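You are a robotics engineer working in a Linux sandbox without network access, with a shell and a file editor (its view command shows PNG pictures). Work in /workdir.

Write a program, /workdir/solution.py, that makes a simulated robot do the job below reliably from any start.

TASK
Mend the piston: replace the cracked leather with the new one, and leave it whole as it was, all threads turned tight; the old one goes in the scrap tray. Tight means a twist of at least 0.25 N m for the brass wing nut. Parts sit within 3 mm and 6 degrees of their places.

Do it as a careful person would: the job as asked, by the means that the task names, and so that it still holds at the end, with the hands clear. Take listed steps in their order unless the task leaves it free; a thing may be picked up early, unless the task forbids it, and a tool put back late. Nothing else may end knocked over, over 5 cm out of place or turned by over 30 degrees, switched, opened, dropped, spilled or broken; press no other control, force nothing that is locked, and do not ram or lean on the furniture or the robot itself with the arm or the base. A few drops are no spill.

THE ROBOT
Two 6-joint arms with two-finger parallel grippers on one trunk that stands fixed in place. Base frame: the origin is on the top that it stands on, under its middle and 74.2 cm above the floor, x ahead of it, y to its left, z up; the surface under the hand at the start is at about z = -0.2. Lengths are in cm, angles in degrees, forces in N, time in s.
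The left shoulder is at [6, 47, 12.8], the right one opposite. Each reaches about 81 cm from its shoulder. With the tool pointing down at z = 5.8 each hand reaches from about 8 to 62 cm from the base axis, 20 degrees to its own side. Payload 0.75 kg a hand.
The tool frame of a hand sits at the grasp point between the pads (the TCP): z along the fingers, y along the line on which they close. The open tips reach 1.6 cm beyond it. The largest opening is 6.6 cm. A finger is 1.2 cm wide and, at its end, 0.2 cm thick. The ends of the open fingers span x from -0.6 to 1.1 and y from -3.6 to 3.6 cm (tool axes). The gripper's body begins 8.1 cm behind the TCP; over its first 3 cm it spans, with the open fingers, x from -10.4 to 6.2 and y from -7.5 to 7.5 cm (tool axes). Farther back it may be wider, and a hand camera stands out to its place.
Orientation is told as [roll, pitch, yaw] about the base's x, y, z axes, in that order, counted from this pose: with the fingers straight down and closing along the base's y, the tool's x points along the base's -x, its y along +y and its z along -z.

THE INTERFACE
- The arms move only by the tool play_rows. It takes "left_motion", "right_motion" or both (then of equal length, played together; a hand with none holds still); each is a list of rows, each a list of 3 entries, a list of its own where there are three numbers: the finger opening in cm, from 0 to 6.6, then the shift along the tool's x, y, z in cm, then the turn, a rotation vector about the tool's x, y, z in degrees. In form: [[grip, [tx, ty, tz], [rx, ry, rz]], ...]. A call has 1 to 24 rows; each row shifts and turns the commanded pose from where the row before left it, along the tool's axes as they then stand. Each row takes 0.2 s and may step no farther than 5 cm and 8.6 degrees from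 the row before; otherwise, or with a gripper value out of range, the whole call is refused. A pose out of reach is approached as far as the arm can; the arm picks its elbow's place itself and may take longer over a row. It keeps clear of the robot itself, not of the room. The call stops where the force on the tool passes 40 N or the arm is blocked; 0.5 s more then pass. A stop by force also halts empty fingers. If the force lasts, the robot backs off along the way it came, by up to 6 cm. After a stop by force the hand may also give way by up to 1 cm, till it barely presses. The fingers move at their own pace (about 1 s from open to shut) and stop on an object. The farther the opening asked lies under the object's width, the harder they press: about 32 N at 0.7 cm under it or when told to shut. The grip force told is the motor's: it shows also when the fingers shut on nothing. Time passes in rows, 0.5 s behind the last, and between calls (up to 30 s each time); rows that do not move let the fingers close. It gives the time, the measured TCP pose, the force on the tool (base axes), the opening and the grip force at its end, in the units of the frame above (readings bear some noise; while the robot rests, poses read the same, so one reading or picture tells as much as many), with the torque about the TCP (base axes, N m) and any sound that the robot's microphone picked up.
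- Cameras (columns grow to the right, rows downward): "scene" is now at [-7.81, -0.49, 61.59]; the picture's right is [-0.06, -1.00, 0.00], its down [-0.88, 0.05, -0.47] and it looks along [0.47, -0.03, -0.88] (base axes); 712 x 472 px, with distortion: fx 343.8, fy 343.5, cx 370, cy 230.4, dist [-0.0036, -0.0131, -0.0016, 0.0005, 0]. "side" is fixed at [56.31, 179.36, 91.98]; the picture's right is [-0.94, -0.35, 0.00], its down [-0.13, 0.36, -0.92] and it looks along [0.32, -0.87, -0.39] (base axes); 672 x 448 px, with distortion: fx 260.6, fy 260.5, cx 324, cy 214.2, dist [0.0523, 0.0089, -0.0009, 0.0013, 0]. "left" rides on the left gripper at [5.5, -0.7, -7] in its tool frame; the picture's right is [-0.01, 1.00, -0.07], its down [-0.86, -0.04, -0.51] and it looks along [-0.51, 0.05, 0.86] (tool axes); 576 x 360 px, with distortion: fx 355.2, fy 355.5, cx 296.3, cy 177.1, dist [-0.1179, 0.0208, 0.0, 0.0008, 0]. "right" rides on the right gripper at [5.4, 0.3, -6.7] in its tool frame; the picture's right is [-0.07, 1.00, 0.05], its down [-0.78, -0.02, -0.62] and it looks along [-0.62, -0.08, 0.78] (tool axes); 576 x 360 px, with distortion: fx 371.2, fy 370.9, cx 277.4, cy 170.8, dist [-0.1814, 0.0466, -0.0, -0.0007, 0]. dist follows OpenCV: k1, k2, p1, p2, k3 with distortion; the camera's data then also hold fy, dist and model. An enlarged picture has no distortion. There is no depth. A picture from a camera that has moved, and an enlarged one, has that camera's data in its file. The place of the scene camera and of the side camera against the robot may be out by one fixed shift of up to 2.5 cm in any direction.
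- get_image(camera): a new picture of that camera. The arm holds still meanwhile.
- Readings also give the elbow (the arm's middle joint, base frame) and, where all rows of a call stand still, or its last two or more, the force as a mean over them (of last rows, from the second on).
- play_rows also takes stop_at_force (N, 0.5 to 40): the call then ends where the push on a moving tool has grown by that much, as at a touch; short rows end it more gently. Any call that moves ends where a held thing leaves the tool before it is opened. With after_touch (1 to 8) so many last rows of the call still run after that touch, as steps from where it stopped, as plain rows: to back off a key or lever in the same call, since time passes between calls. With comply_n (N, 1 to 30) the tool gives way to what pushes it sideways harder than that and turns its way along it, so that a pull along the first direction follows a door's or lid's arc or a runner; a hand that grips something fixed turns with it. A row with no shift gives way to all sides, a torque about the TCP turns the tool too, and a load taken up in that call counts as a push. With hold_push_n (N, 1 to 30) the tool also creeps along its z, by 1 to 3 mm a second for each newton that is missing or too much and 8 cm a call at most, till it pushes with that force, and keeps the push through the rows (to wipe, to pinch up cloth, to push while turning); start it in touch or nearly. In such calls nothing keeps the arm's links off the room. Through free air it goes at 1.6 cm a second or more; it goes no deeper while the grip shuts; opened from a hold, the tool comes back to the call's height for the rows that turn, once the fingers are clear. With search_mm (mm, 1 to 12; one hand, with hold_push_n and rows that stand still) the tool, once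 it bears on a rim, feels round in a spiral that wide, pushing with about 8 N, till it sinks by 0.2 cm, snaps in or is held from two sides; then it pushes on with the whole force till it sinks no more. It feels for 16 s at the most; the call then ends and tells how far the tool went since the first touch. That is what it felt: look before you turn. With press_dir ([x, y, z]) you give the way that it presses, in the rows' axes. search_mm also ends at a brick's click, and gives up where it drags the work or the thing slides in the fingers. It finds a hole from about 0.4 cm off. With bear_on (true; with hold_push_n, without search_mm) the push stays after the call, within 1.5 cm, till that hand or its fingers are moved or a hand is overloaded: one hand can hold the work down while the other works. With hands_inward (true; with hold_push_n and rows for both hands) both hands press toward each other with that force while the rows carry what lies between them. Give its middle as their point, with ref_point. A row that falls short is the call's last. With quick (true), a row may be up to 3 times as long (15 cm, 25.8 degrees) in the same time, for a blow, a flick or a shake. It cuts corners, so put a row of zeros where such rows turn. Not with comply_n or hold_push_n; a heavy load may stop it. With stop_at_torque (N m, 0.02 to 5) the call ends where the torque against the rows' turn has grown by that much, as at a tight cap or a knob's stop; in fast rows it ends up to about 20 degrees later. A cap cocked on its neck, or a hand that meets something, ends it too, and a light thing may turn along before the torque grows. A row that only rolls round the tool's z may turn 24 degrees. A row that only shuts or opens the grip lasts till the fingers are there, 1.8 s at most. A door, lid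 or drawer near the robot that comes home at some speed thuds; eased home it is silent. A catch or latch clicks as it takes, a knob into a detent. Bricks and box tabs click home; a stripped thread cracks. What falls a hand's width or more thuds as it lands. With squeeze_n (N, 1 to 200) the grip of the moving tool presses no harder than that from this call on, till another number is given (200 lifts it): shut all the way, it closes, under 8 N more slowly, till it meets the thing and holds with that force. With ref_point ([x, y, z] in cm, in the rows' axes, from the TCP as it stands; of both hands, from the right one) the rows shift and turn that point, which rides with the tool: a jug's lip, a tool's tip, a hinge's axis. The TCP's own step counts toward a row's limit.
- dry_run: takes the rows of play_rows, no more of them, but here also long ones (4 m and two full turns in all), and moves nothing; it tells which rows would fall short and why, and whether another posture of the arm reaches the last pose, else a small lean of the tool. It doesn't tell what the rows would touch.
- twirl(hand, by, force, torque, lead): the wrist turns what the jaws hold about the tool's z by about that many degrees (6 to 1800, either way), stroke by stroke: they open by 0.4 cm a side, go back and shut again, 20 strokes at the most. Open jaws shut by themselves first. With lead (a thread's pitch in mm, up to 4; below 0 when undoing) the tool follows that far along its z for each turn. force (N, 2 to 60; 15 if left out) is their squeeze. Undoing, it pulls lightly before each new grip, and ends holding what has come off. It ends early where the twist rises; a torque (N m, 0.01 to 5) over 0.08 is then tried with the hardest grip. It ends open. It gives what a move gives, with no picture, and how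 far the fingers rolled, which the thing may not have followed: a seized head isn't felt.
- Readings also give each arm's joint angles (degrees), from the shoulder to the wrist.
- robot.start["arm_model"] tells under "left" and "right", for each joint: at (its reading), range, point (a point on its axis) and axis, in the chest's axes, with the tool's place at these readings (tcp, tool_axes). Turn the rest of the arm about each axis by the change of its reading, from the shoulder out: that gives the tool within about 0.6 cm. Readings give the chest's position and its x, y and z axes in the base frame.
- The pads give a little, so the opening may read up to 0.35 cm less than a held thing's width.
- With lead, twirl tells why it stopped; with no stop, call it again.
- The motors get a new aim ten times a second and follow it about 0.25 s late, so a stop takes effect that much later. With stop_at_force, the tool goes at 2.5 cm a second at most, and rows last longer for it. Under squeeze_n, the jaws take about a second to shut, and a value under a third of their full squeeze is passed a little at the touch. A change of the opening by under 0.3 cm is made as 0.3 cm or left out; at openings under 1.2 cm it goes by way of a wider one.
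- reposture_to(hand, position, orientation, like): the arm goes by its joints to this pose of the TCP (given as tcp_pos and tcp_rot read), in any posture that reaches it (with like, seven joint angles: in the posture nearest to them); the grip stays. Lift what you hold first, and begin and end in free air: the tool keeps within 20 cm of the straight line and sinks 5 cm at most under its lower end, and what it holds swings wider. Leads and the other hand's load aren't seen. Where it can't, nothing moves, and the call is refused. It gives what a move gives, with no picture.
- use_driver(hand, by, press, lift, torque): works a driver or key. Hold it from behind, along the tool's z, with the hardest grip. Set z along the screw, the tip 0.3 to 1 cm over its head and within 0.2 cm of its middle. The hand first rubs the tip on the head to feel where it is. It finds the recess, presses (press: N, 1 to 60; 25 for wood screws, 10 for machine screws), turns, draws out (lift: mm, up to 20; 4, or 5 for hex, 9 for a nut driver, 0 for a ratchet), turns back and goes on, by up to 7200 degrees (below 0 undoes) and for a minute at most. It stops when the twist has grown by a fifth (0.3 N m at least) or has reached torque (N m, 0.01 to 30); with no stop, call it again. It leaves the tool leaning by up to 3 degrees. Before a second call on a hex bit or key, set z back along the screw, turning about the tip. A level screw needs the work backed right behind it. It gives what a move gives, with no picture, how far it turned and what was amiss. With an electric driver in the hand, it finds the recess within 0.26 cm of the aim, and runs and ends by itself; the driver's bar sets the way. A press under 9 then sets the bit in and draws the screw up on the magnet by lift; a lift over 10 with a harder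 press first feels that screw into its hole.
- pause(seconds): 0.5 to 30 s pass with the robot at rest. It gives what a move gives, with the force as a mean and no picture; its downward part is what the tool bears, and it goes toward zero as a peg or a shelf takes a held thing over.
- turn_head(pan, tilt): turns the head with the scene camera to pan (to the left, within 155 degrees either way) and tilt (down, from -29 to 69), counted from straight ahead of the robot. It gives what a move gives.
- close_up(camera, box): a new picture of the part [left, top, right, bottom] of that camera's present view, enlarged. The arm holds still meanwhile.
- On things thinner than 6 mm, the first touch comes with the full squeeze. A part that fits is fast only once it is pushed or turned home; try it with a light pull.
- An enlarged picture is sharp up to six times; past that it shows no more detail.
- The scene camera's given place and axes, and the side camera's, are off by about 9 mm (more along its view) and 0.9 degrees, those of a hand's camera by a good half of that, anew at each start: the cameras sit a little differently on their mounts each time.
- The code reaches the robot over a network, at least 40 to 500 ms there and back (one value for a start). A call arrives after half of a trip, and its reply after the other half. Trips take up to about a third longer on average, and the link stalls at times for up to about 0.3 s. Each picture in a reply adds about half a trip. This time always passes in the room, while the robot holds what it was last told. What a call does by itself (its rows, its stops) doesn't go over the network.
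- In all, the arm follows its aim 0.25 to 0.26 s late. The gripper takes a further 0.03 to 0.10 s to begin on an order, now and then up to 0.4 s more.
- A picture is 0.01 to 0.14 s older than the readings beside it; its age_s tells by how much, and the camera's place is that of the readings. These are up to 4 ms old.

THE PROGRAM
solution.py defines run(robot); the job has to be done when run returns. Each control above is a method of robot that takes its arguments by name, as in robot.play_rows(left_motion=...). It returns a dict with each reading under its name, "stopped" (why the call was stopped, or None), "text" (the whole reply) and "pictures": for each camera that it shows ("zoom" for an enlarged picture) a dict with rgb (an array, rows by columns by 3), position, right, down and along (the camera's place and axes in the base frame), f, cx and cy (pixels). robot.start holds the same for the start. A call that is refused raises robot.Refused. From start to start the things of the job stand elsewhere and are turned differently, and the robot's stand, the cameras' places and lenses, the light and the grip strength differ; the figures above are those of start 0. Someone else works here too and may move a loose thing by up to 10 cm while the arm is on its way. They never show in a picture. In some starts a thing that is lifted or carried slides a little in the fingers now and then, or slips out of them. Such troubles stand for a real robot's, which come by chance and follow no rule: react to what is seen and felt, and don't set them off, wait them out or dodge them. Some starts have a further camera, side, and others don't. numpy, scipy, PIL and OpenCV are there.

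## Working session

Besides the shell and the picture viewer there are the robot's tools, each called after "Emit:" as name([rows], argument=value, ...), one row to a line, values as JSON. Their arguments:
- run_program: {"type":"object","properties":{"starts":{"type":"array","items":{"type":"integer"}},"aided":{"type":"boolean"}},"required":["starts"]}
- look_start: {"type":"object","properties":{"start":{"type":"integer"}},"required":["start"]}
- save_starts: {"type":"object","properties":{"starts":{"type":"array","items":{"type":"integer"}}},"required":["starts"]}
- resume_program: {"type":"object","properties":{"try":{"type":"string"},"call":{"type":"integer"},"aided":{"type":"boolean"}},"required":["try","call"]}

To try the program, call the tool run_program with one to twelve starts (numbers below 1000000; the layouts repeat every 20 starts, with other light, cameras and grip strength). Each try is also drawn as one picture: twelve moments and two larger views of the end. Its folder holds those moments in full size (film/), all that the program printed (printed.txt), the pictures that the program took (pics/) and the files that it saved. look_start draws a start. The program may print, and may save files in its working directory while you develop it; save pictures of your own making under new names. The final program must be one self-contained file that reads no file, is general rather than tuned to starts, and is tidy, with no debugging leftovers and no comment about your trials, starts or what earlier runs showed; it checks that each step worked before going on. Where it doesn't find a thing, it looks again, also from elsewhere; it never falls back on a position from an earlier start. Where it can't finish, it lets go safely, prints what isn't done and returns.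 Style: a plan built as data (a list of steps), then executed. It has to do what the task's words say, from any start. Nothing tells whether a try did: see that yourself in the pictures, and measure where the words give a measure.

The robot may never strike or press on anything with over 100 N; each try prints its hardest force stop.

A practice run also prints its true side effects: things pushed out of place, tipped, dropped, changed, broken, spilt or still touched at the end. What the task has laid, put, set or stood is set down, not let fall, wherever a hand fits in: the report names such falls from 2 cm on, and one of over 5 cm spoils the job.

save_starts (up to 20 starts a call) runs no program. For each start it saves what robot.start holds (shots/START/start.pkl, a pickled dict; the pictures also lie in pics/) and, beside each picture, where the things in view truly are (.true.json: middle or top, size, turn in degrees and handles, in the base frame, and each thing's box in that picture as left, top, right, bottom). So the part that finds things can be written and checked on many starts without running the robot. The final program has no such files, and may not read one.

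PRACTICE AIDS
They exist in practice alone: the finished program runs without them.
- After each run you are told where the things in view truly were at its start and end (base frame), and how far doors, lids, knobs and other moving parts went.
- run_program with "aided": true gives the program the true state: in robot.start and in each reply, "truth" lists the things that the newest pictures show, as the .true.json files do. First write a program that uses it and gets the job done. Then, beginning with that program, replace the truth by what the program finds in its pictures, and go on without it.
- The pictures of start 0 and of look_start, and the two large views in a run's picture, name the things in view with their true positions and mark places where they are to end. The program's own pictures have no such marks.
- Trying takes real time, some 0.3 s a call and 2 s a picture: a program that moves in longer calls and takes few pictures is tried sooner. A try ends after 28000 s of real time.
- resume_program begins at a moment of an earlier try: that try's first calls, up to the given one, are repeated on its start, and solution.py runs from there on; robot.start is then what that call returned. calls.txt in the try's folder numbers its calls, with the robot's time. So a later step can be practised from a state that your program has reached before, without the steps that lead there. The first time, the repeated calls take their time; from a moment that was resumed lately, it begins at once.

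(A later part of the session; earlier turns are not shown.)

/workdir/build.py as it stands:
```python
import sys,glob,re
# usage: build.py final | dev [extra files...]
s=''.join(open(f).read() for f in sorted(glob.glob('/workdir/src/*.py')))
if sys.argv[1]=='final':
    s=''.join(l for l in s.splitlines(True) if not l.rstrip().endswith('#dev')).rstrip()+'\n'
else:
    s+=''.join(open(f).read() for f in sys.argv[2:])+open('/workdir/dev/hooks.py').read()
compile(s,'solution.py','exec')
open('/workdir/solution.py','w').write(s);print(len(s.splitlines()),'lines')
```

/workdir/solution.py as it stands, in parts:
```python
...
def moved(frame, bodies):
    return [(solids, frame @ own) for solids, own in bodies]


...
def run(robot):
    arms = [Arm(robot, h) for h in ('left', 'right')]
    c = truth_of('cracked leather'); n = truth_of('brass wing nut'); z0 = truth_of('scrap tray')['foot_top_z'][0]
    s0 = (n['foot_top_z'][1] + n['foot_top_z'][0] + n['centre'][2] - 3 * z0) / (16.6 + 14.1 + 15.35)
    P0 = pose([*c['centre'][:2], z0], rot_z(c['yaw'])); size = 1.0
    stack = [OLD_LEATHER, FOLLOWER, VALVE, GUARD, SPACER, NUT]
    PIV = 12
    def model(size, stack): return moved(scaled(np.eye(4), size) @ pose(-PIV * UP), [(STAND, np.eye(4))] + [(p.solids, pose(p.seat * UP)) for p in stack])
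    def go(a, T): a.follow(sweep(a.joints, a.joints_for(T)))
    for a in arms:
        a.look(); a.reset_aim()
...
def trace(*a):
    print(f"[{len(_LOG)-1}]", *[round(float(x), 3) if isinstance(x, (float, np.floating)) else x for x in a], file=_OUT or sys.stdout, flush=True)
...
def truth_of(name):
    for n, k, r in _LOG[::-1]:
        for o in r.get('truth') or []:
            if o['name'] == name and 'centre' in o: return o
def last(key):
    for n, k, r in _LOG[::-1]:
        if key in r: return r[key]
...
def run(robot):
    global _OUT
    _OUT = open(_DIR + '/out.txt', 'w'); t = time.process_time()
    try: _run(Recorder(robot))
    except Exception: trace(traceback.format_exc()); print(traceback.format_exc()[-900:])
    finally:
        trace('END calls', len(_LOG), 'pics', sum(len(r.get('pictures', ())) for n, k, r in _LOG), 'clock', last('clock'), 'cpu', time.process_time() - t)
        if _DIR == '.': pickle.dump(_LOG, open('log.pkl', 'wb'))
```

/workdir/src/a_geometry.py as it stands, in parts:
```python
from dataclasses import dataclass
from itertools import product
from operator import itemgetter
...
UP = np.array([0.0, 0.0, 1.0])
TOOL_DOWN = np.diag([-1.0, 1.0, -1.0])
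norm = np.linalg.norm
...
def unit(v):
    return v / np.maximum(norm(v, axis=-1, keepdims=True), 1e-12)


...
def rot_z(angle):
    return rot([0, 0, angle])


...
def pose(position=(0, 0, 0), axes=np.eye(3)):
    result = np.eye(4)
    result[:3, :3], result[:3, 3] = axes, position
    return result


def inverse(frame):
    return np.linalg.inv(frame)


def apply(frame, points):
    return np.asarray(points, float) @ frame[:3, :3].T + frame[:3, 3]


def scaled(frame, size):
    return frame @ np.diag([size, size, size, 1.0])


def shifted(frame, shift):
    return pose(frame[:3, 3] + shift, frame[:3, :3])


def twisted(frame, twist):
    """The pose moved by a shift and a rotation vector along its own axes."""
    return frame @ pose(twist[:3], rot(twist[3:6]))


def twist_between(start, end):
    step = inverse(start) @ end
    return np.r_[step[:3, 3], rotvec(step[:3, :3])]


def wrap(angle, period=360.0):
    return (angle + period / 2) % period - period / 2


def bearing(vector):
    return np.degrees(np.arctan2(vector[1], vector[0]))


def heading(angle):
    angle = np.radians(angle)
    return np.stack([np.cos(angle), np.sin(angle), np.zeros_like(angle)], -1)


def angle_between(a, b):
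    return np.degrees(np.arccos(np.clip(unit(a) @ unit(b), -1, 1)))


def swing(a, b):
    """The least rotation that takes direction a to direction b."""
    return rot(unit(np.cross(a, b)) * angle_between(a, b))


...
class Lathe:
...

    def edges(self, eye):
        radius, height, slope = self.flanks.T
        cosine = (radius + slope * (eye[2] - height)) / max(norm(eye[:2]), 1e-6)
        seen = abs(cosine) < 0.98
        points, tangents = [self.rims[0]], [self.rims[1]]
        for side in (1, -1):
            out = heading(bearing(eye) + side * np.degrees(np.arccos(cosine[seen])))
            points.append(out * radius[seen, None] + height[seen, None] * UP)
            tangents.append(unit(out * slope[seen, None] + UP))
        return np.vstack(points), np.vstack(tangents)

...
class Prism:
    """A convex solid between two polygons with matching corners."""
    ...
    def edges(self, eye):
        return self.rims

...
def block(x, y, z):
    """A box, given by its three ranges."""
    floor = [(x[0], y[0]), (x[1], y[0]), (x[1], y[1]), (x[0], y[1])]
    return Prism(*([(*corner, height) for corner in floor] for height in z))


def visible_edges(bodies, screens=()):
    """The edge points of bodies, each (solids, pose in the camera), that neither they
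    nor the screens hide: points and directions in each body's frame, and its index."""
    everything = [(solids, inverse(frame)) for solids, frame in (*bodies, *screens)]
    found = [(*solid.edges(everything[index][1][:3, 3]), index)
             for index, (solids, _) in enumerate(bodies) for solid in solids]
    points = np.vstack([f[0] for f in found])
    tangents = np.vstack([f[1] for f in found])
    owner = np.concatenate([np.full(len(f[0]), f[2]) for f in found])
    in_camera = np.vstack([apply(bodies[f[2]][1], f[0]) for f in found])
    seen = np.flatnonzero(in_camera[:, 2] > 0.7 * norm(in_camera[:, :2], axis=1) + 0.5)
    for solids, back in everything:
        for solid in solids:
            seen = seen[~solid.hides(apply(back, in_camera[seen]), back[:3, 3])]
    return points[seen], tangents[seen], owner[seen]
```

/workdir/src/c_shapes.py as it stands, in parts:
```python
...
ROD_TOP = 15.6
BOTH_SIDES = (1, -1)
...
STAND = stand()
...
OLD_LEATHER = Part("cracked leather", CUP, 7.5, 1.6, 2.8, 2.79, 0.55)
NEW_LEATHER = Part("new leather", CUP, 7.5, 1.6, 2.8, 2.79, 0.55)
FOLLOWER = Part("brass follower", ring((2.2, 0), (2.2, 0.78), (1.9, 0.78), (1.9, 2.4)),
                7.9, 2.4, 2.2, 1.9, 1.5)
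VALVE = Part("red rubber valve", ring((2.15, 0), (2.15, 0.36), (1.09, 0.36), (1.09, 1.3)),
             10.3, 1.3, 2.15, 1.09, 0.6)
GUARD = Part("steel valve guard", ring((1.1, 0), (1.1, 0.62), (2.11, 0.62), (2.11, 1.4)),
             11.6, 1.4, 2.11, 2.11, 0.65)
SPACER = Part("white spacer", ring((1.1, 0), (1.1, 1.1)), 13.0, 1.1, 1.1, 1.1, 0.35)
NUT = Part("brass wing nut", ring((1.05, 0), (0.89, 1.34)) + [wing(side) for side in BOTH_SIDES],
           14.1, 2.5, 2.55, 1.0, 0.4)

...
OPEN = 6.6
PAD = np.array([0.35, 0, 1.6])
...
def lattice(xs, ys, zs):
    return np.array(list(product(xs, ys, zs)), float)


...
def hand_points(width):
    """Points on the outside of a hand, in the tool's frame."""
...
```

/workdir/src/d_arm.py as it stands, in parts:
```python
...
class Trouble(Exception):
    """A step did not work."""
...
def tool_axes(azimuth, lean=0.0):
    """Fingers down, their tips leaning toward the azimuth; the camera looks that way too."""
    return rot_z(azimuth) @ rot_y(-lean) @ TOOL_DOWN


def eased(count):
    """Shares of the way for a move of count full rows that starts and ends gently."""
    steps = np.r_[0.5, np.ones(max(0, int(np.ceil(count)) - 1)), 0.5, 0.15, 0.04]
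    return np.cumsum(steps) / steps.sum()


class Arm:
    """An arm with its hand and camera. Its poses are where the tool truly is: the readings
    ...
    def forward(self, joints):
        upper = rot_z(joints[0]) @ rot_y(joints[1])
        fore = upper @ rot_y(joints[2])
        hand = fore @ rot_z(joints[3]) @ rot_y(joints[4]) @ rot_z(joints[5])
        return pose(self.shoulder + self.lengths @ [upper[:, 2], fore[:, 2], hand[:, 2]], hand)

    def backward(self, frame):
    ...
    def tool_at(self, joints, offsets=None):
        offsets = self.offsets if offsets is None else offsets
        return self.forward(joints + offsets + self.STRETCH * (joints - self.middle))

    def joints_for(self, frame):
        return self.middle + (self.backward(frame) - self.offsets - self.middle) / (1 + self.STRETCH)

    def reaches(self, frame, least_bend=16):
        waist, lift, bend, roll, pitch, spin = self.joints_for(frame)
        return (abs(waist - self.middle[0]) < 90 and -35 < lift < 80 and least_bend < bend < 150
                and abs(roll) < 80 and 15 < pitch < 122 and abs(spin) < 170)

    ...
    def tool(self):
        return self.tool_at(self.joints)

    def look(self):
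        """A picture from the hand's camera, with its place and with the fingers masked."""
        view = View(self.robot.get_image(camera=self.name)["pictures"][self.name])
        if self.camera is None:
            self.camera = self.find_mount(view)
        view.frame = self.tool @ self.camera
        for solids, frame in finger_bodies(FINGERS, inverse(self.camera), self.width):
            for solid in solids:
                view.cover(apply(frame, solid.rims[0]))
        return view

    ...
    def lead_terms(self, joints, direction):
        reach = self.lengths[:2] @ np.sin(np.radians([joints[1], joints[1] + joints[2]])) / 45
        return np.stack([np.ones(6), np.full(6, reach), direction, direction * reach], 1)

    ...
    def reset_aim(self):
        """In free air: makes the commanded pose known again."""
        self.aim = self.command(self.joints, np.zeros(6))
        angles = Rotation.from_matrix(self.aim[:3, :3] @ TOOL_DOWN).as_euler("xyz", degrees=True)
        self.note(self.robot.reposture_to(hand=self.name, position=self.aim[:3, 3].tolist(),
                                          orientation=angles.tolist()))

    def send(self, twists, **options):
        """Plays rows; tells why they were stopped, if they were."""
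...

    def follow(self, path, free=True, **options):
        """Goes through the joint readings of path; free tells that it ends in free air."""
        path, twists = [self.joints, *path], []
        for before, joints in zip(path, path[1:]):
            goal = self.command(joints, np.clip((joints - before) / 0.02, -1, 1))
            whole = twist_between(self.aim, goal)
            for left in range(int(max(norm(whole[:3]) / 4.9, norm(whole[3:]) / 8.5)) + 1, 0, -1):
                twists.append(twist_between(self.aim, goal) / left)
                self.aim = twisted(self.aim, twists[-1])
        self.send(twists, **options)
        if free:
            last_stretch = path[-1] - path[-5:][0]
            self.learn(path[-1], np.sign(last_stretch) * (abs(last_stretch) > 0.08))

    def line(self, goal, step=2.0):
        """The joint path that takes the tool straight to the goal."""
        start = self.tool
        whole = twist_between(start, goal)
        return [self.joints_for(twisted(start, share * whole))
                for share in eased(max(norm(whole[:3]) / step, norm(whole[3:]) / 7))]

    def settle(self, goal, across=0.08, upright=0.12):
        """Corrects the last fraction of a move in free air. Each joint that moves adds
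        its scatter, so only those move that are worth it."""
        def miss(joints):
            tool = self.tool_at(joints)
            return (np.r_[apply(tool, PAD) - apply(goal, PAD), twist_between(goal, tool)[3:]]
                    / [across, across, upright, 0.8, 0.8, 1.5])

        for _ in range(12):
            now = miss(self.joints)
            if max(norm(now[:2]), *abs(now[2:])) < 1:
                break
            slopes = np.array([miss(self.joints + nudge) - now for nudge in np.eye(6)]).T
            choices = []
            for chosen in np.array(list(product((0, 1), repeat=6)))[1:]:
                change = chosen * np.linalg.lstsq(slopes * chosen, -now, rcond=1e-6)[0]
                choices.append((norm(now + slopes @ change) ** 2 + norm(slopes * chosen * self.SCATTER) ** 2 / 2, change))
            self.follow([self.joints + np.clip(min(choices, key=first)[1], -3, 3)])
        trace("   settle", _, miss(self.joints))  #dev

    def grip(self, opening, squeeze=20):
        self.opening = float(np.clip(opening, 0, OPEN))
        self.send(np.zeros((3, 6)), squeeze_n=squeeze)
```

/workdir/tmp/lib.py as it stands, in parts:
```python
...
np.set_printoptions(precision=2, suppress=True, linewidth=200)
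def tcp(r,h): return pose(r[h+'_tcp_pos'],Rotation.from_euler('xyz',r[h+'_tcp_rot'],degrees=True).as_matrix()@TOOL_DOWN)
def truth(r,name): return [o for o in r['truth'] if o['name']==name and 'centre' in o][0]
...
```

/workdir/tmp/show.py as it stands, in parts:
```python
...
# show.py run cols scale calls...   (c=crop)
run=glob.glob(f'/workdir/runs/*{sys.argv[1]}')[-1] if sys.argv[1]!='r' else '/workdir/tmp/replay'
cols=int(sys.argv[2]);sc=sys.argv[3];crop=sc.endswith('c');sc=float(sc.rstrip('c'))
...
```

View /workdir/runs/008_start13/film.png

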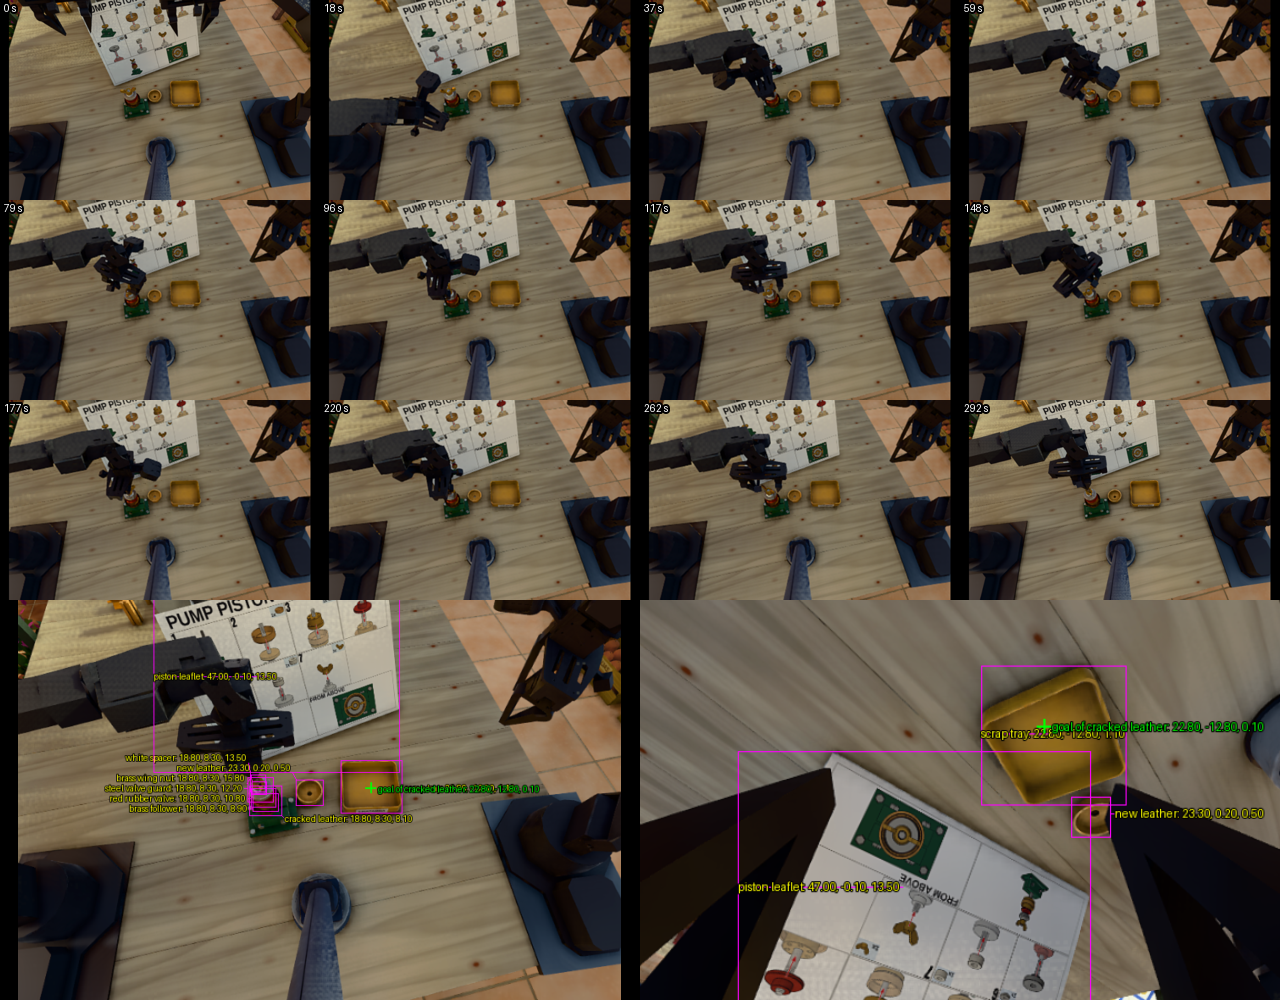

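```bash
cd /workdir && python - <<'E'
p='/workdir/src/d_arm.py';s=open(p).read()
s=s.replace('''    def follow(self, path, free=True, **options):''','''    def follow(self, path, free=True, quick=False, **options):''')
s=s.replace('''            for left in range(int(max(norm(whole[:3]) / 4.9, norm(whole[3:]) / 8.5)) + 1, 0, -1):''','''            rows = max(norm(whole[:3]) / 4.9, norm(whole[3:]) / (25 if quick else 8.5))
            for left in range(int(rows) + 1, 0, -1):''')
s=s.replace('''        self.send(twists, **options)
        if free:
''','''        self.send(twists, quick=quick, **options)
        if free and abs(path[-1] - self.joints).max() > 1.6:
            trace("off path", path[-1] - self.joints)  #dev
            self.reset_aim()
        elif free:
''')
s=s.replace("self.send(np.zeros((3, 6)), squeeze_n=squeeze)","self.send(np.zeros((1, 6)), squeeze_n=squeeze)")
s=s.replace('''    def settle(''','''    @staticmethod
    def sweep(start, end):
        """The joint path from one posture to another."""
        return [start + share * (end - start) for share in eased((abs(end - start) / [5, 5, 7, 7, 8, 8]).max())]

    def settle(''')
open(p,'w').write(s)
p='/workdir/src/a_geometry.py';s=open(p).read()
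s=s.replace('''    def edges(self, eye):
        return self.rims

''','''    def edges(self, eye):
        return self.rims

    def distance(self, points):
        """No more than the distance of the nearest of the points; below zero inside."""
        return (points @ self.normals.T - self.offsets).max(1).min()

''')
s=s.replace('''def visible_edges''','''@cache
def drum(radius, bottom, top):
    """A many-sided prism round an upright cylinder."""
    return Prism(*(1.02 * radius * heading(np.arange(0, 360, 22.5)) + z * UP for z in (bottom, top)), spacing=9)


def visible_edges''')
s=s.replace("from itertools","from functools import cache\nfrom itertools")
open(p,'w').write(s)
p='/workdir/src/c_shapes.py';s=open(p).read()
s=s.replace("14.1, 2.5, 2.55, 1.0, 0.4)","14.1, 2.5, 2.55, 1.0, 0.3)")
open(p,'w').write(s)
E
cat > src/e_bench.py <<'E'
# ---------------------------------------------------------------- the bench

PIVOT = 13.0  # the piston's frame sits this high on the rod
FOOT_HULL = [block((-5.1, 5.1), (-3.5, 3.5), (-3, 1)), block((-3.5, 3.5), (-2.7, 2.7), (0, 4)),
             drum(2.5, 4, 7.5), drum(0.5, 7.5, ROD_TOP)]
ARM_BASE = [block((-11.5, 11.5), (-12, 12), (-3, 2.5)), drum(9, 0, 17)]
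HEAD_POST = [drum(6, -3, 2.5), drum(2.8, 0, 45)]


def tray_walls(length, width, height):
    x, y = length / 2, width / 2
    return ([block((side * (x - 0.5), side * x), (0.9 - y, y - 0.9), (0, height)) for side in BOTH_SIDES]
            + [block((0.9 - x, x - 0.9), (side * (y - 0.5), side * y), (0, height)) for side in BOTH_SIDES])


class Bench:
    """What is known of the things on the table."""

    def __init__(self):
        self.size = 1.0
        self.piston = self.tray = self.tray_size = None
        self.stack = [OLD_LEATHER, FOLLOWER, VALVE, GUARD, SPACER, NUT]
        self.lying = {}
        self.others = []

    @property
    def table(self):
        return self.piston[2, 3] - PIVOT * self.size

    def level(self, height):
        """The pose, in the piston's frame, of the point at that nominal height on the rod."""
        return pose((height - PIVOT) * self.size * UP)

    def shape(self, part):
        return [(part.solids, scaled(np.eye(4), self.size))]

    def piston_shape(self, stack=None):
        pieces = [(STAND, 0)] + [(part.solids, part.seat) for part in (self.stack if stack is None else stack)]
        return [(solids, scaled(self.level(seat), self.size)) for solids, seat in pieces]

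    def obstacles(self, ignore=None):
        """Convex hulls of everything that stands about, each as (solids, pose)."""
        found = list(self.others)
        if self.piston is not None:
            hulls = [drum(part.radius, part.seat, part.seat + part.height) for part in self.stack if part is not ignore]
            found.append((FOOT_HULL + hulls, scaled(self.piston @ self.level(0), self.size)))
        if self.tray is not None:
            found.append((tray_walls(*self.tray_size), self.tray))
        return found + [([drum(part.radius, 0, part.height)], scaled(place, self.size))
                        for part, place in self.lying.items() if part is not ignore]


def clearance(points, obstacles):
    return min(solid.distance(apply(inverse(frame), points)) for solids, frame in obstacles for solid in solids)


E
sed -i 's/^def tray_walls/@cache\ndef tray_walls/' src/e_bench.py
cat > src/g_hands.py <<'E'
# ---------------------------------------------------------------- handling

SEEN = 0.3  # the support from which a picture counts as showing a thing


class Hands:
    """Moves the two arms about the bench, one at a time, and keeps track of what is held."""

    def __init__(self, robot, bench):
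        self.bench = bench
        self.arms = [Arm(robot, name) for name in ("left", "right")]
        self.arm = self.arms[0]
        self.held = self.hold = None  # the part in the hand, and its pose in the tool's frame
        bench.others += [(HEAD_POST, np.eye(4))] + [(ARM_BASE, pose(arm.shoulder * [1, 1, 0])) for arm in self.arms]

    def park(self):
        azimuth = self.arm.middle[0] * 0.7
        self.travel(pose(self.arm.shoulder + 21 * heading(azimuth) + 13 * UP, tool_axes(azimuth, 5)))

    def use(self, arm):
        if arm is not self.arm:
            self.park()
            self.arm = arm

    def outside(self):
        """Points on the hand and on what it holds, in the tool's frame."""
        points = hand_points(max(self.arm.width, self.arm.opening))
        if self.held is None:
            return points
        hull = drum(self.held.radius, 0, self.held.height).corners
        return np.vstack([points, apply(scaled(self.hold, self.bench.size), [*hull, *hull * [0.5, 0.5, 1]])])

    def travel(self, goal, ignore=None):
        """Takes the tool to the goal, rising over whatever stands in the way."""
        arm, points, obstacles = self.arm, self.outside(), self.bench.obstacles(ignore)
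        if not arm.reaches(goal, 8):
            raise Trouble("the place is out of reach")

        def room(path):
            between = [(a + b) / 2 for a, b in zip(path, path[1:])]
            swept = np.vstack([apply(arm.tool_at(joints), points) for joints in [*path, *between]])
            floor = 0 if self.bench.piston is None else self.bench.table
            return min(clearance(swept, obstacles), swept[:, 2].min() - floor)

        def raised(frame, height, inward):
            frame = shifted(frame, max(height - frame[2, 3], 0) * UP)
            home = unit((arm.shoulder - frame[:3, 3]) * [1, 1, 0])
            options = (shifted(frame, back * home) for back in range(inward, inward + 16))
            return [arm.joints_for(option) for option in options if arm.reaches(option)][:1]

        start, end, routes = arm.joints, arm.joints_for(goal), []
        enough = min(2.0, room([start]) - 0.2, room([end]) - 0.2)
        for height, inward in ((None, 0), (8, 0), (12, 0), (17, 0), (21, 0), (24, 0), (21, 8), (27, 0), (27, 8)):
            via = [] if height is None else raised(arm.tool, height, inward) + raised(goal, height, inward)
            stops = [start, *via, end]
            path = [joints for a, b in zip(stops, stops[1:]) if abs(a - b).max() > 0.01 for joints in arm.sweep(a, b)]
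            routes.append((room([start, *path]), path or [end]))
            if routes[-1][0] >= enough:
                break
        trace("  travel", goal[:3, 3], len(routes), max(routes, key=first)[0], enough)  #dev
        arm.follow(max(routes, key=first)[1])

    def best_azimuth(self, arm, lean, low, high, ignore=None, width=OPEN):
        """How to turn the hand whose fingertips are to go from high down to low: (cost, azimuth)."""
        obstacles, points, choices = self.bench.obstacles(ignore), hand_points(width), [(np.inf, 0)]
        for turn in sorted(range(-150, 151, 15), key=abs):
            azimuth = bearing(low - arm.shoulder) + turn
            frames = [tips_at(tips, tool_axes(azimuth, lean)) for tips in np.linspace(low, high, 7)]
            if arm.reaches(frames[0], 20) and arm.reaches(frames[-1], 20):
                room = clearance(np.vstack([apply(frame, points) for frame in frames]), obstacles)
                choices.append((abs(turn) / 8 + 20 * max(1.2 - room, 0) ** 2, azimuth))
            if min(choices)[0] <= abs(turn) / 8:
                break
        return min(choices)

    def close_on(self, part, place, squeeze):
        """Grips the part that is at that place, and checks its width."""
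        self.arm.grip(0, squeeze)
        trace("  gripped", part.name, self.arm.width / 2 / self.bench.size, apply(inverse(place) @ self.arm.tool, PAD), last(self.arm.name + "_grasp_force"))  #dev
        self.held, self.hold = part, inverse(self.arm.tool) @ place
        self.hold[1, 3] = 0
        self.check_grip()

    def check_grip(self):
        if abs(self.arm.width + 0.1 - 2 * self.held.grip_radius * self.bench.size) > 0.45:
            raise Trouble(f"the {self.held.name} is not in the fingers")

    def see_hold(self, view):
        """Measures how the part sits in the fingers."""
        self.check_grip()
        guess = self.arm.tool @ self.hold
        support, place = locate(view, self.bench.shape(self.held), [guess], [0.15, 0.15, 0.1, 2, 2, 4], 15)
        trace("  hold", support, twist_between(guess, place), "tips in part", apply(inverse(place) @ self.arm.tool, PAD), "tilt", angle_between(place[:3, 2], UP), (truth_of(self.held.name) or {}).get("tilt"))  #dev
        self.hold = inverse(self.arm.tool) @ place

    def carrying(self, place, azimuth):
        """The tool's pose that puts the held part at the place, with the hand turned to the azimuth."""
        across = inverse(self.hold)[:3, 1]
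        turn = azimuth + 90 - bearing(across)
        return pose(place[:3, 3], swing(UP, place[:3, 2]) @ rot_z(turn)) @ inverse(self.hold)

    @property
    def lean(self):
        """How far the fingers lean while the held part is upright."""
        return bearing([-self.hold[2, 2], self.hold[0, 2]])

    def release(self, opening=OPEN):
        self.arm.follow([self.arm.joints], free=False)
        self.arm.grip(opening)
        self.held = None


def tips_at(point, axes):
    """The tool's pose that has the middle between the fingertips at the point."""
    return pose(point - axes @ PAD, axes)


E
cat > src/h_job.py <<'E'
# ---------------------------------------------------------------- the job

THREAD_PITCH = 0.2


class Job:
    def __init__(self, robot):
        self.robot = robot
        self.bench = Bench()
        self.hands = Hands(robot, self.bench)
        self.nut = None  # the nut's pose in the piston's frame, while it is on the rod

    @property
    def arm(self):
        return self.hands.arm

    def state(self, tag, rod=None):  #dev
        a = self.arm; p = apply(inverse(rod) @ a.tool, PAD) + PIVOT * self.bench.size * UP if rod is not None else apply(a.tool, PAD) - self.bench.table * UP  #dev
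        trace("   ", tag, p / self.bench.size, "w", a.width, "F", last(a.name + "_force"), "T", a.twist, "spin", round(a.joints[5]), "t", last("clock"))  #dev

    def clear_view(self):
        for arm in self.hands.arms:
            arm.look()
            arm.reset_aim()
            self.hands.arm = arm
            self.hands.park()

    def calibrate(self):
        """Looks at the piston with both hands, and solves for its place and size and the joints' offsets."""
        bench, arms, sights = self.bench, self.hands.arms, []
        guess, foot = bench.piston, apply(bench.piston @ bench.level(0), [0, 0, 0])
        spread = np.r_[np.tile([1.3, 1, 1, 3, 3, 2.5], 2), 1.5, 1.5, 1.5, 1, 0.05]

        def unpack(values):
            values = values * spread
            return dict(zip(arms, values[:12].reshape(2, 6))), twisted(guess, [*values[12:15], 0, 0, values[15]]), 1 + values[16]

        def misfit(values):
            offsets, piston, size = unpack(values)
            return np.concatenate([values] + [
                twist_between(piston, arm.tool_at(joints, offsets[arm]) @ arm.camera @ pose(size * seen[:3, 3], seen[:3, :3]))
                * [20, 20, 12, 4, 4, 3] for arm, joints, seen in sights])

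        values = np.zeros(len(spread))
        for arm in sorted(arms, key=lambda arm: -norm(arm.shoulder - foot)):
            self.hands.use(arm)
            for index, (back, height, lean, turn) in enumerate(((10, 25, 0, 0), (10, 13, 20, 35), (5, 20, 0, -35))):
                azimuth = bearing(foot - arm.shoulder) - turn * np.sign(arm.middle[0])
                options = [pose(foot - back * heading(azimuth) + height * UP, tool_axes(azimuth, lean + more))
                           for more in range(0, 41, 5)]
                self.hands.travel(next(option for option in options if arm.reaches(option, 22)))
                view = arm.look()
                guesses = [bench.piston] if index else [
                    twisted(bench.piston, [0, 0, rise, *tilt, 0])
                    for rise in (-2, 0, 2) for tilt in ((0, 0), (4, 0), (-4, 0), (0, 4), (0, -4))]
                support, found = locate(view, bench.piston_shape(), guesses, [1, 1, 1, 4, 4, 4], 40 if index else 90)
                seen = inverse(view.frame) @ found
                sights.append((arm, arm.joints, pose(seen[:3, 3] / bench.size, seen[:3, :3])))
                values = least_squares(misfit, values, loss="soft_l1", f_scale=3).x
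                offsets, bench.piston, bench.size = unpack(values)
                for each in arms:
                    each.offsets = offsets[each]
                trace("calib", support, values * spread, bench.size, "res", abs(misfit(values)[17:]).max())  #dev
        self.nut = bench.level(NUT.seat)

    # Looking.

    def see_rod(self, view, stack=None):
        """The piston's pose as this arm, in its present posture, sees it."""
        bench, hands = self.bench, self.hands
        screens = moved(self.arm.tool @ hands.hold, bench.shape(hands.held)) if hands.held else []
        stack = [part for part in (bench.stack if stack is None else stack) if part is not NUT]
        if NUT in bench.stack and not hands.held:
            screens = moved(bench.piston @ self.nut, bench.shape(NUT))
        support, rod = locate(view, bench.piston_shape(stack), [bench.piston], [0.08, 0.08, 0.08, 0.15, 0.15, 0.3], 12, screens)
        trace("  rod", support, twist_between(bench.piston, rod))  #dev
        if support < SEEN:
            raise Trouble("the piston is not in sight")
        return rod

    def see_nut(self):
        """Measures the nut's height and turn on the rod; gives the piston's pose."""
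        view = self.arm.look()
        rod = self.see_rod(view)
        for turns in ([0], range(-90, 90, 10)):
            guesses = [rod @ self.nut @ pose(axes=rot_z(turn)) for turn in turns]
            support, place = locate(view, self.bench.shape(NUT), guesses, [0.01, 0.01, 0.3, 0.3, 0.3, 10], 0)
            if support > SEEN + 0.05:
                nut = inverse(rod) @ place
                self.nut = pose(nut[2, 3] * UP, rot_z(bearing(nut[:3, 0])))
                trace("  nut", support, self.nut_gap, bearing(nut[:3, 0]), [(truth_of(NUT.name) or {}).get(k) for k in ("foot_top_z", "yaw", "tilt")])  #dev
                return rod
        raise Trouble("the nut is not in sight")

    @property
    def nut_gap(self):
        return self.nut[2, 3] - self.bench.level(NUT.seat)[2, 3]

    # Choosing.

    def over_rod(self, part):
        """Where the fingertips are while the part is on its seat, and while it is clear of the rod."""
        return [(self.bench.piston @ self.bench.level(height + part.grip_height))[:3, 3] for height in (part.seat, ROD_TOP + 1.2)]

    def over_place(self, part, point):
        low = point + part.grip_height * self.bench.size * UP
        return [low, low + 4 * UP]

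    def choose_grasp(self, part, *stations):
        """The arm, the lean of the fingers and the azimuth at the first station that suit all stations."""
        choices = [(np.inf, None, 0, 0)]
        for lean, arm in product(range(0, 43, 6), self.hands.arms):
            cost = lean + 10 * (arm is not self.arm)
            if cost < min(choices, key=first)[0]:
                found = [self.hands.best_azimuth(arm, lean, *station, ignore=part) for station in stations]
                choices.append((cost + sum(map(first, found)), arm, lean, found[0][1]))
        cost, arm, lean, azimuth = min(choices, key=first)
        if arm is None:
            raise Trouble(f"no arm can carry the {part.name} there")
        trace("  grasp", arm.name, lean, azimuth - bearing(stations[0][0] - arm.shoulder), cost)  #dev
        self.hands.use(arm)
        return tool_axes(azimuth, lean)

    def free_spot(self, part):
        """A bare place on the table for the held part."""
        bench, arm = self.bench, self.arm
        obstacles, choices = bench.obstacles(), []
        for point in lattice(np.arange(5.0, bench.piston[0, 3] + 4, 1.5), np.arange(-33.0, 34, 1.5), [bench.table]):
            away = norm((point - arm.shoulder)[:2]) - 20 * np.sin(np.radians(self.hands.lean))
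            if 22 < away < 46 and norm((point - bench.tray[:3, 3])[:2]) > 8:
                room = clearance(point[None] + 0.5 * UP, obstacles) - part.radius
                from_rod = norm((point - bench.piston[:3, 3])[:2])
                choices.append((max(5.5 - room, 0) ** 2 + 0.3 * max(14 - from_rod, 0) ** 2 + 0.1 * from_rod, point))
        return min(choices, key=first)[1]

    # Taking and putting.

    def reach_for(self, part, place, axes):
        """Lowers the open fingers round the part, and grips it."""
        arm, size = self.arm, self.bench.size
        goal = tips_at(apply(place, part.grip_height * size * UP), axes)
        if OPEN / 2 - part.radius * size < 0.8:
            above = shifted(goal, (part.height - part.grip_height + 0.5) * size * UP)
            arm.follow(arm.line(above))
            arm.settle(above, upright=0.3)
        arm.follow(arm.line(goal, 1.2))
        arm.settle(goal, across=0.1)
        self.hands.close_on(part, place, 20)

    def take_off_rod(self, part, *stations):
        bench, hands = self.bench, self.hands
        low, high = self.over_rod(part)
        axes = self.choose_grasp(part, (low, high), *stations)
        hands.travel(tips_at(high, axes))
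        rod = self.see_rod(self.arm.look())
        self.reach_for(part, rod @ bench.level(part.seat), axes)
        bench.stack.remove(part)
        self.arm.follow(self.arm.line(shifted(self.arm.tool, norm(high - low) * rod[:3, 2]), 0.7))
        self.state("lifted", rod)  #dev
        hands.check_grip()

    def see_lying(self, part, view):
        guess = self.bench.lying[part]
        support, place = locate(view, self.bench.shape(part), [guess], [0.5, 0.5, 0.15, 0.5, 0.5, 8], 40)
        trace("  lying", part.name, support, twist_between(guess, place), place[2, 3] - self.bench.table)  #dev
        if support < SEEN:
            del self.bench.lying[part]
            raise Trouble(f"the {part.name} is not where it was")
        self.bench.lying[part] = place
        return place

    def pick_up(self, part, *stations):
        bench, hands = self.bench, self.hands
        low, high = self.over_place(part, bench.lying[part][:3, 3])
        if part is NUT:
            axes = tool_axes(self.nut_azimuth(bench.lying[part], 0, -1))
        else:
            axes = self.choose_grasp(part, (low, high), *stations)
        hands.travel(tips_at(high, axes))
        place = self.see_lying(part, self.arm.look())
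        self.reach_for(part, place, axes)
        del bench.lying[part]
        self.arm.follow(self.arm.line(shifted(self.arm.tool, 4 * UP)))
        hands.check_grip()

    def set_down(self, part, point):
        bench, hands, arm = self.bench, self.hands, self.arm
        opening = min(arm.width + 1.2, OPEN)
        cost, azimuth = hands.best_azimuth(arm, hands.lean, *self.over_place(part, point), width=opening)
        hands.travel(hands.carrying(pose(point + 4 * UP), azimuth))
        hands.see_hold(arm.look())
        arm.follow(arm.line(hands.carrying(pose(point - 0.4 * UP), azimuth), 0.7), free=False)
        self.state("down")  #dev
        place = arm.tool @ hands.hold
        hands.release(opening)
        bench.lying[part] = pose(place[:3, 3], rot_z(bearing(place[:3, 0])))
        arm.follow(arm.line(shifted(arm.tool, 4 * UP)))
        self.see_lying(part, arm.look())
        arm.opening = OPEN

    def thread_on(self, part, azimuth):
        """Brings the held part over the rod and lowers it till the rod is in its hole."""
        bench, hands, arm = self.bench, self.hands, self.arm
        hands.travel(hands.carrying(bench.piston @ bench.level(ROD_TOP + 0.8), azimuth))
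        for attempt in range(4):
            view = arm.look()
            hands.see_hold(view)
            rod = self.see_rod(view)
            above, inside = (hands.carrying(rod @ bench.level(ROD_TOP + rise), azimuth) for rise in (0.4, -0.7))
            arm.follow(arm.line(above))
            arm.settle(above, across=0.06, upright=0.25)
            arm.follow(arm.line(inside, 0.2), free=False)
            self.state("enter", rod)  #dev
            short = (arm.tool - inside)[2, 3]
            trace("  short", short)  #dev
            if short < 0.35:
                return rod
            arm.follow([arm.joints_for(shifted(inside, 0.2 * UP + 0.35 * min(share * 1.5, 1) * heading(1080 * share))) for share in np.linspace(0, 1, 22)] + [arm.joints_for(inside)], free=False)
            self.state("wiggled", rod)  #dev
            short = (arm.tool - inside)[2, 3]
            trace("  short", short)  #dev
            if short < 0.35:
                return rod
            arm.follow(arm.line(shifted(above, 0.4 * UP)))
        raise Trouble(f"the {part.name} does not go onto the rod")

    def put_on_rod(self, part):
        bench, hands, arm = self.bench, self.hands, self.arm
        cost, azimuth = hands.best_azimuth(arm, hands.lean, *self.over_rod(part))
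        rod = self.thread_on(part, azimuth)
        seated, clear = (hands.carrying(rod @ bench.level(height), azimuth) for height in (part.seat, ROD_TOP + 1))
        arm.follow(arm.line(shifted(seated, -0.4 * UP), 0.5), free=False)
        self.state("seated", rod)  #dev
        trace("  seat short", (arm.tool - seated)[2, 3])  #dev
        hands.release()
        bench.stack.append(part)
        arm.follow(arm.line(clear))
        view = arm.look()
        seat = self.see_rod(view) @ bench.level(part.seat)
        support, place = locate(view, bench.shape(part), [seat], [0.1, 0.1, 0.3, 3, 3, 1], 0, moved(rod, bench.piston_shape(bench.stack[:-1])))
        trace("  on rod", support, twist_between(seat, place), truth_of(part.name))  #dev

    # The nut.

    def nut_azimuth(self, nut, near, way):
        """The hand's azimuth for a grip on the hub, just behind the wings as they turn that way."""
        natural = bearing(nut[:3, 3] - self.arm.shoulder) + near
        return natural + wrap(bearing(nut[:3, 0]) + 22.5 * way - natural, 180)

    def at_nut(self, rod, azimuth, rise=0.0):
        axes = swing(UP, rod[:3, 2]) @ tool_axes(azimuth)
        return tips_at(apply(rod @ self.nut, (NUT.grip_height + rise) * UP) + 0.2 * axes[:, 0], axes)

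    def grip_nut(self, way, near):
        """With the open fingers round the nut: looks at it, and grips it."""
        arm = self.arm
        rod = self.see_nut()
        goal = self.at_nut(rod, self.nut_azimuth(rod @ self.nut, near, way))
        if norm(twist_between(arm.tool, goal) / [0.4, 0.4, 0.4, 3, 3, 3]) > 1:
            arm.follow(arm.sweep(arm.joints, arm.joints_for(goal)))
        arm.settle(goal, across=0.17, upright=0.17)
        self.hands.close_on(NUT, rod @ self.nut, 30)
        return rod

    def spin(self, rod, angle, rise, step=20, **options):
        """Turns the hand about the rod."""
        start = inverse(rod) @ self.arm.tool
        path = [self.arm.joints_for(rod @ pose(share * rise * UP, rot_z(share * angle)) @ start)
                for share in eased(abs(angle) / step)]
        self.arm.follow(path, free=self.hands.held is None, quick=step > 8, **options)

    def turn_nut(self, rod, angle, push=0.0, **options):
        rise = THREAD_PITCH * angle / 360
        self.spin(rod, angle, rise - push, **options)
        self.nut = self.nut @ pose(rise * UP, rot_z(angle))
        self.state("turned", rod)  #dev

    def swing_back(self, rod, angle):
        self.hands.held = None
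        self.arm.grip(OPEN)
        azimuth = bearing(-self.arm.tool[:3, 0])
        self.arm.follow([self.arm.joints_for(self.at_nut(rod, azimuth + share * angle)) for share in eased(9)], quick=True)

    def unscrew(self):
        bench, hands = self.bench, self.hands
        hands.use(min(hands.arms, key=lambda arm: norm(arm.shoulder - bench.piston[:3, 3])))
        arm = self.arm
        hands.travel(self.at_nut(bench.piston, self.nut_azimuth(bench.piston @ self.nut, -30, 1), 1.0))
        for stroke in range(30):
            rod = self.grip_nut(1, -30)
            self.turn_nut(rod, arm.joints[5] + 90)
            if self.nut_gap > 0.55:
                before = arm.tool
                arm.follow(arm.line(shifted(before, 0.45 * UP), 0.3), free=False)
                self.state("pulled", rod)  #dev
                trace("   ", truth_of(NUT.name))  #dev
                if (arm.tool - before)[2, 3] > 0.3:
                    try:
                        arm.follow(arm.line(shifted(before, (2.3 - self.nut_gap) * UP), 0.3), free=False)
                        hands.check_grip()
                        bench.stack.remove(NUT)
                        return
                    except Trouble:
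                        pass
            self.swing_back(rod, -180)
        raise Trouble("the nut does not come off")

    def screw_on(self):
        bench, hands = self.bench, self.hands
        hands.use(min(hands.arms, key=lambda arm: norm(arm.shoulder - bench.piston[:3, 3])))
        self.pick_up(NUT)
        arm = self.arm
        azimuth = bearing(bench.piston[:3, 3] - arm.shoulder) + 90
        hands.travel(hands.carrying(bench.piston @ bench.level(ROD_TOP + 0.8), azimuth))
        view = arm.look()
        hands.see_hold(view)
        rod = self.see_rod(view)
        above, inside = (hands.carrying(rod @ bench.level(ROD_TOP + rise), azimuth) for rise in (0.4, -0.7))
        arm.follow(arm.line(above))
        arm.settle(above, across=0.06, upright=0.25)
        for k in range(3):
            arm.follow(arm.line(shifted(inside, -0.4 * k * UP), 0.2), free=False)
            self.state("enter", rod)  #dev
            if (arm.tool - inside)[2, 3] + 0.4 * k > 0.3:
                break
        self.nut = inverse(rod) @ arm.tool @ hands.hold
        trace("   gap", self.nut_gap, truth_of(NUT.name))  #dev
        self.turn_nut(rod, -180, 0.3, step=8)
        bench.stack.append(NUT)
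        self.nut = pose(self.nut[2, 3] * UP, rot_z(bearing(self.nut[:3, 0])))
        for stroke in range(22):
            self.swing_back(rod, 180)
            rod = self.grip_nut(-1, 30)
            try:
                self.turn_nut(rod, arm.joints[5] - 90, **(dict(step=3, stop_at_torque=0.12) if self.nut_gap < 0.2 else {}))
            except Halted:
                break
        for k in range(25):
            r = self.robot.pause(seconds=0.5)
            trace("tight", arm.joints[5], arm.twist, r[arm.name + "_torque"], arm.width, truth_of(NUT.name))  #dev
            if abs(arm.twist) > 0.5:
                break
            arm.aim = twisted(arm.aim, [0, 0, 0, 0, 0, 2])
            arm.send([np.array([0, 0, 0, 0, 0, 2.0])])
        arm.grip(OPEN)
        hands.held = None
        self.see_nut()

    def lay_aside(self, part):
        if part is NUT:
            self.unscrew()
        else:
            self.take_off_rod(part)
        self.set_down(part, self.free_spot(part))

    def scrap(self, part):
        floor = self.bench.tray[:3, 3] + 0.45 * UP
        self.take_off_rod(part, self.over_place(part, floor))
        self.set_down(part, floor)

    def mount(self, part):
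        self.pick_up(part, self.over_rod(part))
        self.put_on_rod(part)

    def withdraw(self):
        self.hands.park()


PLAN = [
    ("clear_view",), ("survey",), ("calibrate",), ("survey2",),
    *[("lay_aside", part) for part in (NUT, SPACER, GUARD, VALVE, FOLLOWER)],
    ("scrap", OLD_LEATHER),
    *[("mount", part) for part in (NEW_LEATHER, FOLLOWER, VALVE, GUARD, SPACER)],
    ("screw_on",), ("withdraw",),
]


def run(robot):
    job = Job(robot)
    for action, *parts in PLAN:
        trace("STEP", action, *[p.name for p in parts], last("clock"))  #dev
        getattr(job, action)(*parts)
    for a in job.hands.arms: trace(a.lead.round(2).tolist())  #dev
E
cat > dev/aid.py <<'E'
def _survey(self):
    b = self.bench
    c = truth_of('cracked leather'); n = truth_of('brass wing nut'); z0 = truth_of('scrap tray')['foot_top_z'][0]
    b.piston = pose([*c['centre'][:2], z0 + PIVOT], rot_z(c['yaw'])); self.P0 = b.piston @ b.level(0)
def _survey2(self):
    b = self.bench; W = b.piston @ b.level(0) @ inverse(self.P0); z0 = self.P0[2, 3]
    t = truth_of('scrap tray'); b.tray = W @ pose([*t['centre'][:2], z0], rot_z(t['yaw'])); b.tray_size = tuple(t['size'])
    b.lying[NEW_LEATHER] = W @ pose([*truth_of('new leather')['centre'][:2], z0])
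Job.survey = _survey; Job.survey2 = _survey2
E
python build.py dev dev/aid.py
cat > tmp/replay.py <<'E'
# replay.py RUN : runs the current solution.py on the logged replies
import sys,glob,pickle,os,shutil
run=glob.glob(f'/workdir/runs/*{sys.argv[1]}')[-1]
L=pickle.load(open(run+'/log.pkl','rb'))
class Done(BaseException): pass
class Fake:
    class Refused(Exception): pass
    start=L[0][2];i=0
    def __getattr__(s,n):
        def call(**k):
            s.i+=1
            if s.i>=len(L) or s.i>int((sys.argv+[9999])[2]): raise Done
            if L[s.i][0]!=n: print('diverged at',s.i,n,L[s.i][0]);raise Done
            if 'refused' in L[s.i][2]: raise s.Refused(L[s.i][2]['refused'])
            return L[s.i][2]
        return call
g={'__name__':'__main__'};exec(compile(open('/workdir/solution.py').read(),'solution.py','exec'),g)
shutil.rmtree('/workdir/tmp/replay',True);os.makedirs('/workdir/tmp/replay');g['_DIR']='/workdir/tmp/replay'
try: g['run'](Fake())
except Done: pass
E
cat > tmp/dry.py <<'E'
# dry.py START : a crude kinematic stand-in for the robot, to catch plain bugs and planning failures
import sys,glob,pickle,os,shutil,json
exec(compile(open('/workdir/solution.py').read(),'solution.py','exec'))
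A=pickle.load(open('/workdir/tmp/layouts.pkl','rb'))
class Fake:
    class Refused(Exception): pass
    def __init__(s,n):
        s.start=pickle.load(open(f'/workdir/shots/{n}/start.pkl','rb'));s.start['truth']=list(A[n].values())
        s.a={h:Arm(s,h) for h in('left','right')};s.c={};s.w={'left':6.6,'right':6.6};s.t=0
    def rep(s):
        r={'stopped':None,'clock':round(s.t,1),'text':''};s.t+=.7
        for h,a in s.a.items():
            T=a.forward(a.joints);r.update({h+'_tcp_pos':T[:3,3],h+'_tcp_rot':Rotation.from_matrix(T[:3,:3]@TOOL_DOWN).as_euler('xyz',degrees=True),h+'_width':s.w[h],h+'_torque':[0,0,0],h+'_force':[0,0,0]})
        return r
    def step(s,h):
        a=s.a[h];q=a.backward(s.c[h]);assert q[2]>3 and abs(q[5])<175 and q[4]<126,q
        lo,hi=(q-(a.LEAD*a.lead_terms(q,np.full(6,d))).sum(1) for d in(1.,-1.));a.joints=np.clip(a.joints,lo,hi)
    def reposture_to(s,hand,position,orientation):
        s.c[hand]=pose(position,Rotation.from_euler('xyz',orientation,degrees=True).as_matrix()@TOOL_DOWN);s.step(hand);return s.rep()
    def play_rows(s,**k):
        for h in s.a:
            for g,t,w in k.get(h+'_motion',[]):
                assert norm(t)<=5 and norm(w)<=(25.8 if k.get('quick') else 8.6)
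                s.c[h]=twisted(s.c[h],np.r_[t,w]);s.step(h);s.t+=.2
                if g>0: s.w[h]=g
        if 'squeeze_n' in k: s.t+=1
        return s.rep()
    def pause(s,seconds): return s.rep()
    def get_image(s,camera): return {'pictures':{camera:s.start['pictures'][camera]}}
def locate(view,model,guesses,*a,**k): return .6,guesses[0]
_c=Hands.close_on
def close_on(self,part,*a,**k):
    F.w[self.arm.name]=2*part.grip_radius*self.bench.size;_c(self,part,*a,**k)
Hands.close_on=close_on
_s=Job.survey2
def s2(self):
    b=self.bench;t=b.table;b.size=truth_of('new leather')['size'][0]/5.62;b.piston[2,3]=t+PIVOT*b.size;self.nut=b.level(NUT.seat);_s(self)
Job.survey2=s2
os.makedirs('/workdir/tmp/replay',exist_ok=True);_DIR='/workdir/tmp/replay'
for n in sys.argv[1:]:
    _LOG.clear();F=Fake(int(n));run(F)
    T=open(_DIR+'/out.txt').read().splitlines()
    print(n,T[-1],[' '.join(l.split()[2:]) for l in T if ' grasp ' in l and l.split()[3:]!=['0','0.0','0.0']],[l for l in T if 'travel' in l and float(l.split()[-2])<min(.3,float(l.split()[-1]))])
E
python tmp/dry.py 13 1 5 2>&1 | cut -c1-900
```

```text
1324 lines
Traceback (most recent call last):
  File "solution.py", line 1320, in run
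    try: _run(Recorder(robot))
         ~~~~^^^^^^^^^^^^^^^^^
  File "solution.py", line 1267, in run
    getattr(job, action)(*parts)
    ~~~~~~~~~~~~~~~~~~~~^^^^^^^^
  File "solution.py", line 1244, in scrap
    self.set_down(part, floor)
    ~~~~~~~~~~~~~^^^^^^^^^^^^^
  File "solution.py", line 1075, in set_down
    hands.travel(hands.carrying(pose(point + 4 * UP), azimuth))
    ~~~~~~~~~~~~^^^^^^^^^^^^^^^^^^^^^^^^^^^^^^^^^^^^^^^^^^^^^^^
  File "solution.py", line 805, in travel
    raise Trouble("the place is out of reach")
Trouble: the place is out of reach

Traceback (most recent call last):
  File "/workdir/tmp/dry.py", line 43, in <module>
    print(n,T[-1],[' '.join(l.split()[2:]) for l in T if ' grasp ' in l and l.split()[3:]!=['0','0.0','0.0']],[l for l in T if 'travel' in l and float(l.split()[-2])<min(.3,float(l.split()[-1]))])
                                                                                                                                                 ~~~~~^^^^^^^^^^^^^^^
ValueError: could not convert string to float: 'UP),'
```

```bash
cd /workdir && grep -n -A12 "STEP scrap" tmp/replay/out.txt | cut -c1-200; ls src dev
```

```text
109:[111] STEP scrap cracked leather 207.3
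110-[111]   grasp left 12 0.0 17.172
111-[111]   travel [18.46  8.1  17.84] 4 1.366 1.343
112-[113]   rod 0.6 [0. 0. 0. 0. 0. 0.]
113-[114]    settle 0 [ 0.02  0.01 -0.   -0.    0.    0.01]
114-[115]    settle 0 [ 0.02  0.01 -0.01 -0.    0.    0.01]
115-[116]   gripped cracked leather 2.79 [-0.    0.    0.57] 0.1
116-[117]     lifted [-0.    0.   17.35] w 5.759 F [0, 0, 0] T 0.0 spin 1 t 220.6
117-[117] Traceback (most recent call last):
118-  File "solution.py", line 1320, in run
119-    try: _run(Recorder(robot))
120-         ~~~~^^^^^^^^^^^^^^^^^
121-  File "solution.py", line 1267, in run
dev:
aid.py
base0.py
e1.py
e2.py
e3.py
e4.py
e5.py
hooks.py

src:
a_geometry.py
b_vision.py
c_shapes.py
d_arm.py
e_bench.py
g_hands.py
h_job.py
```

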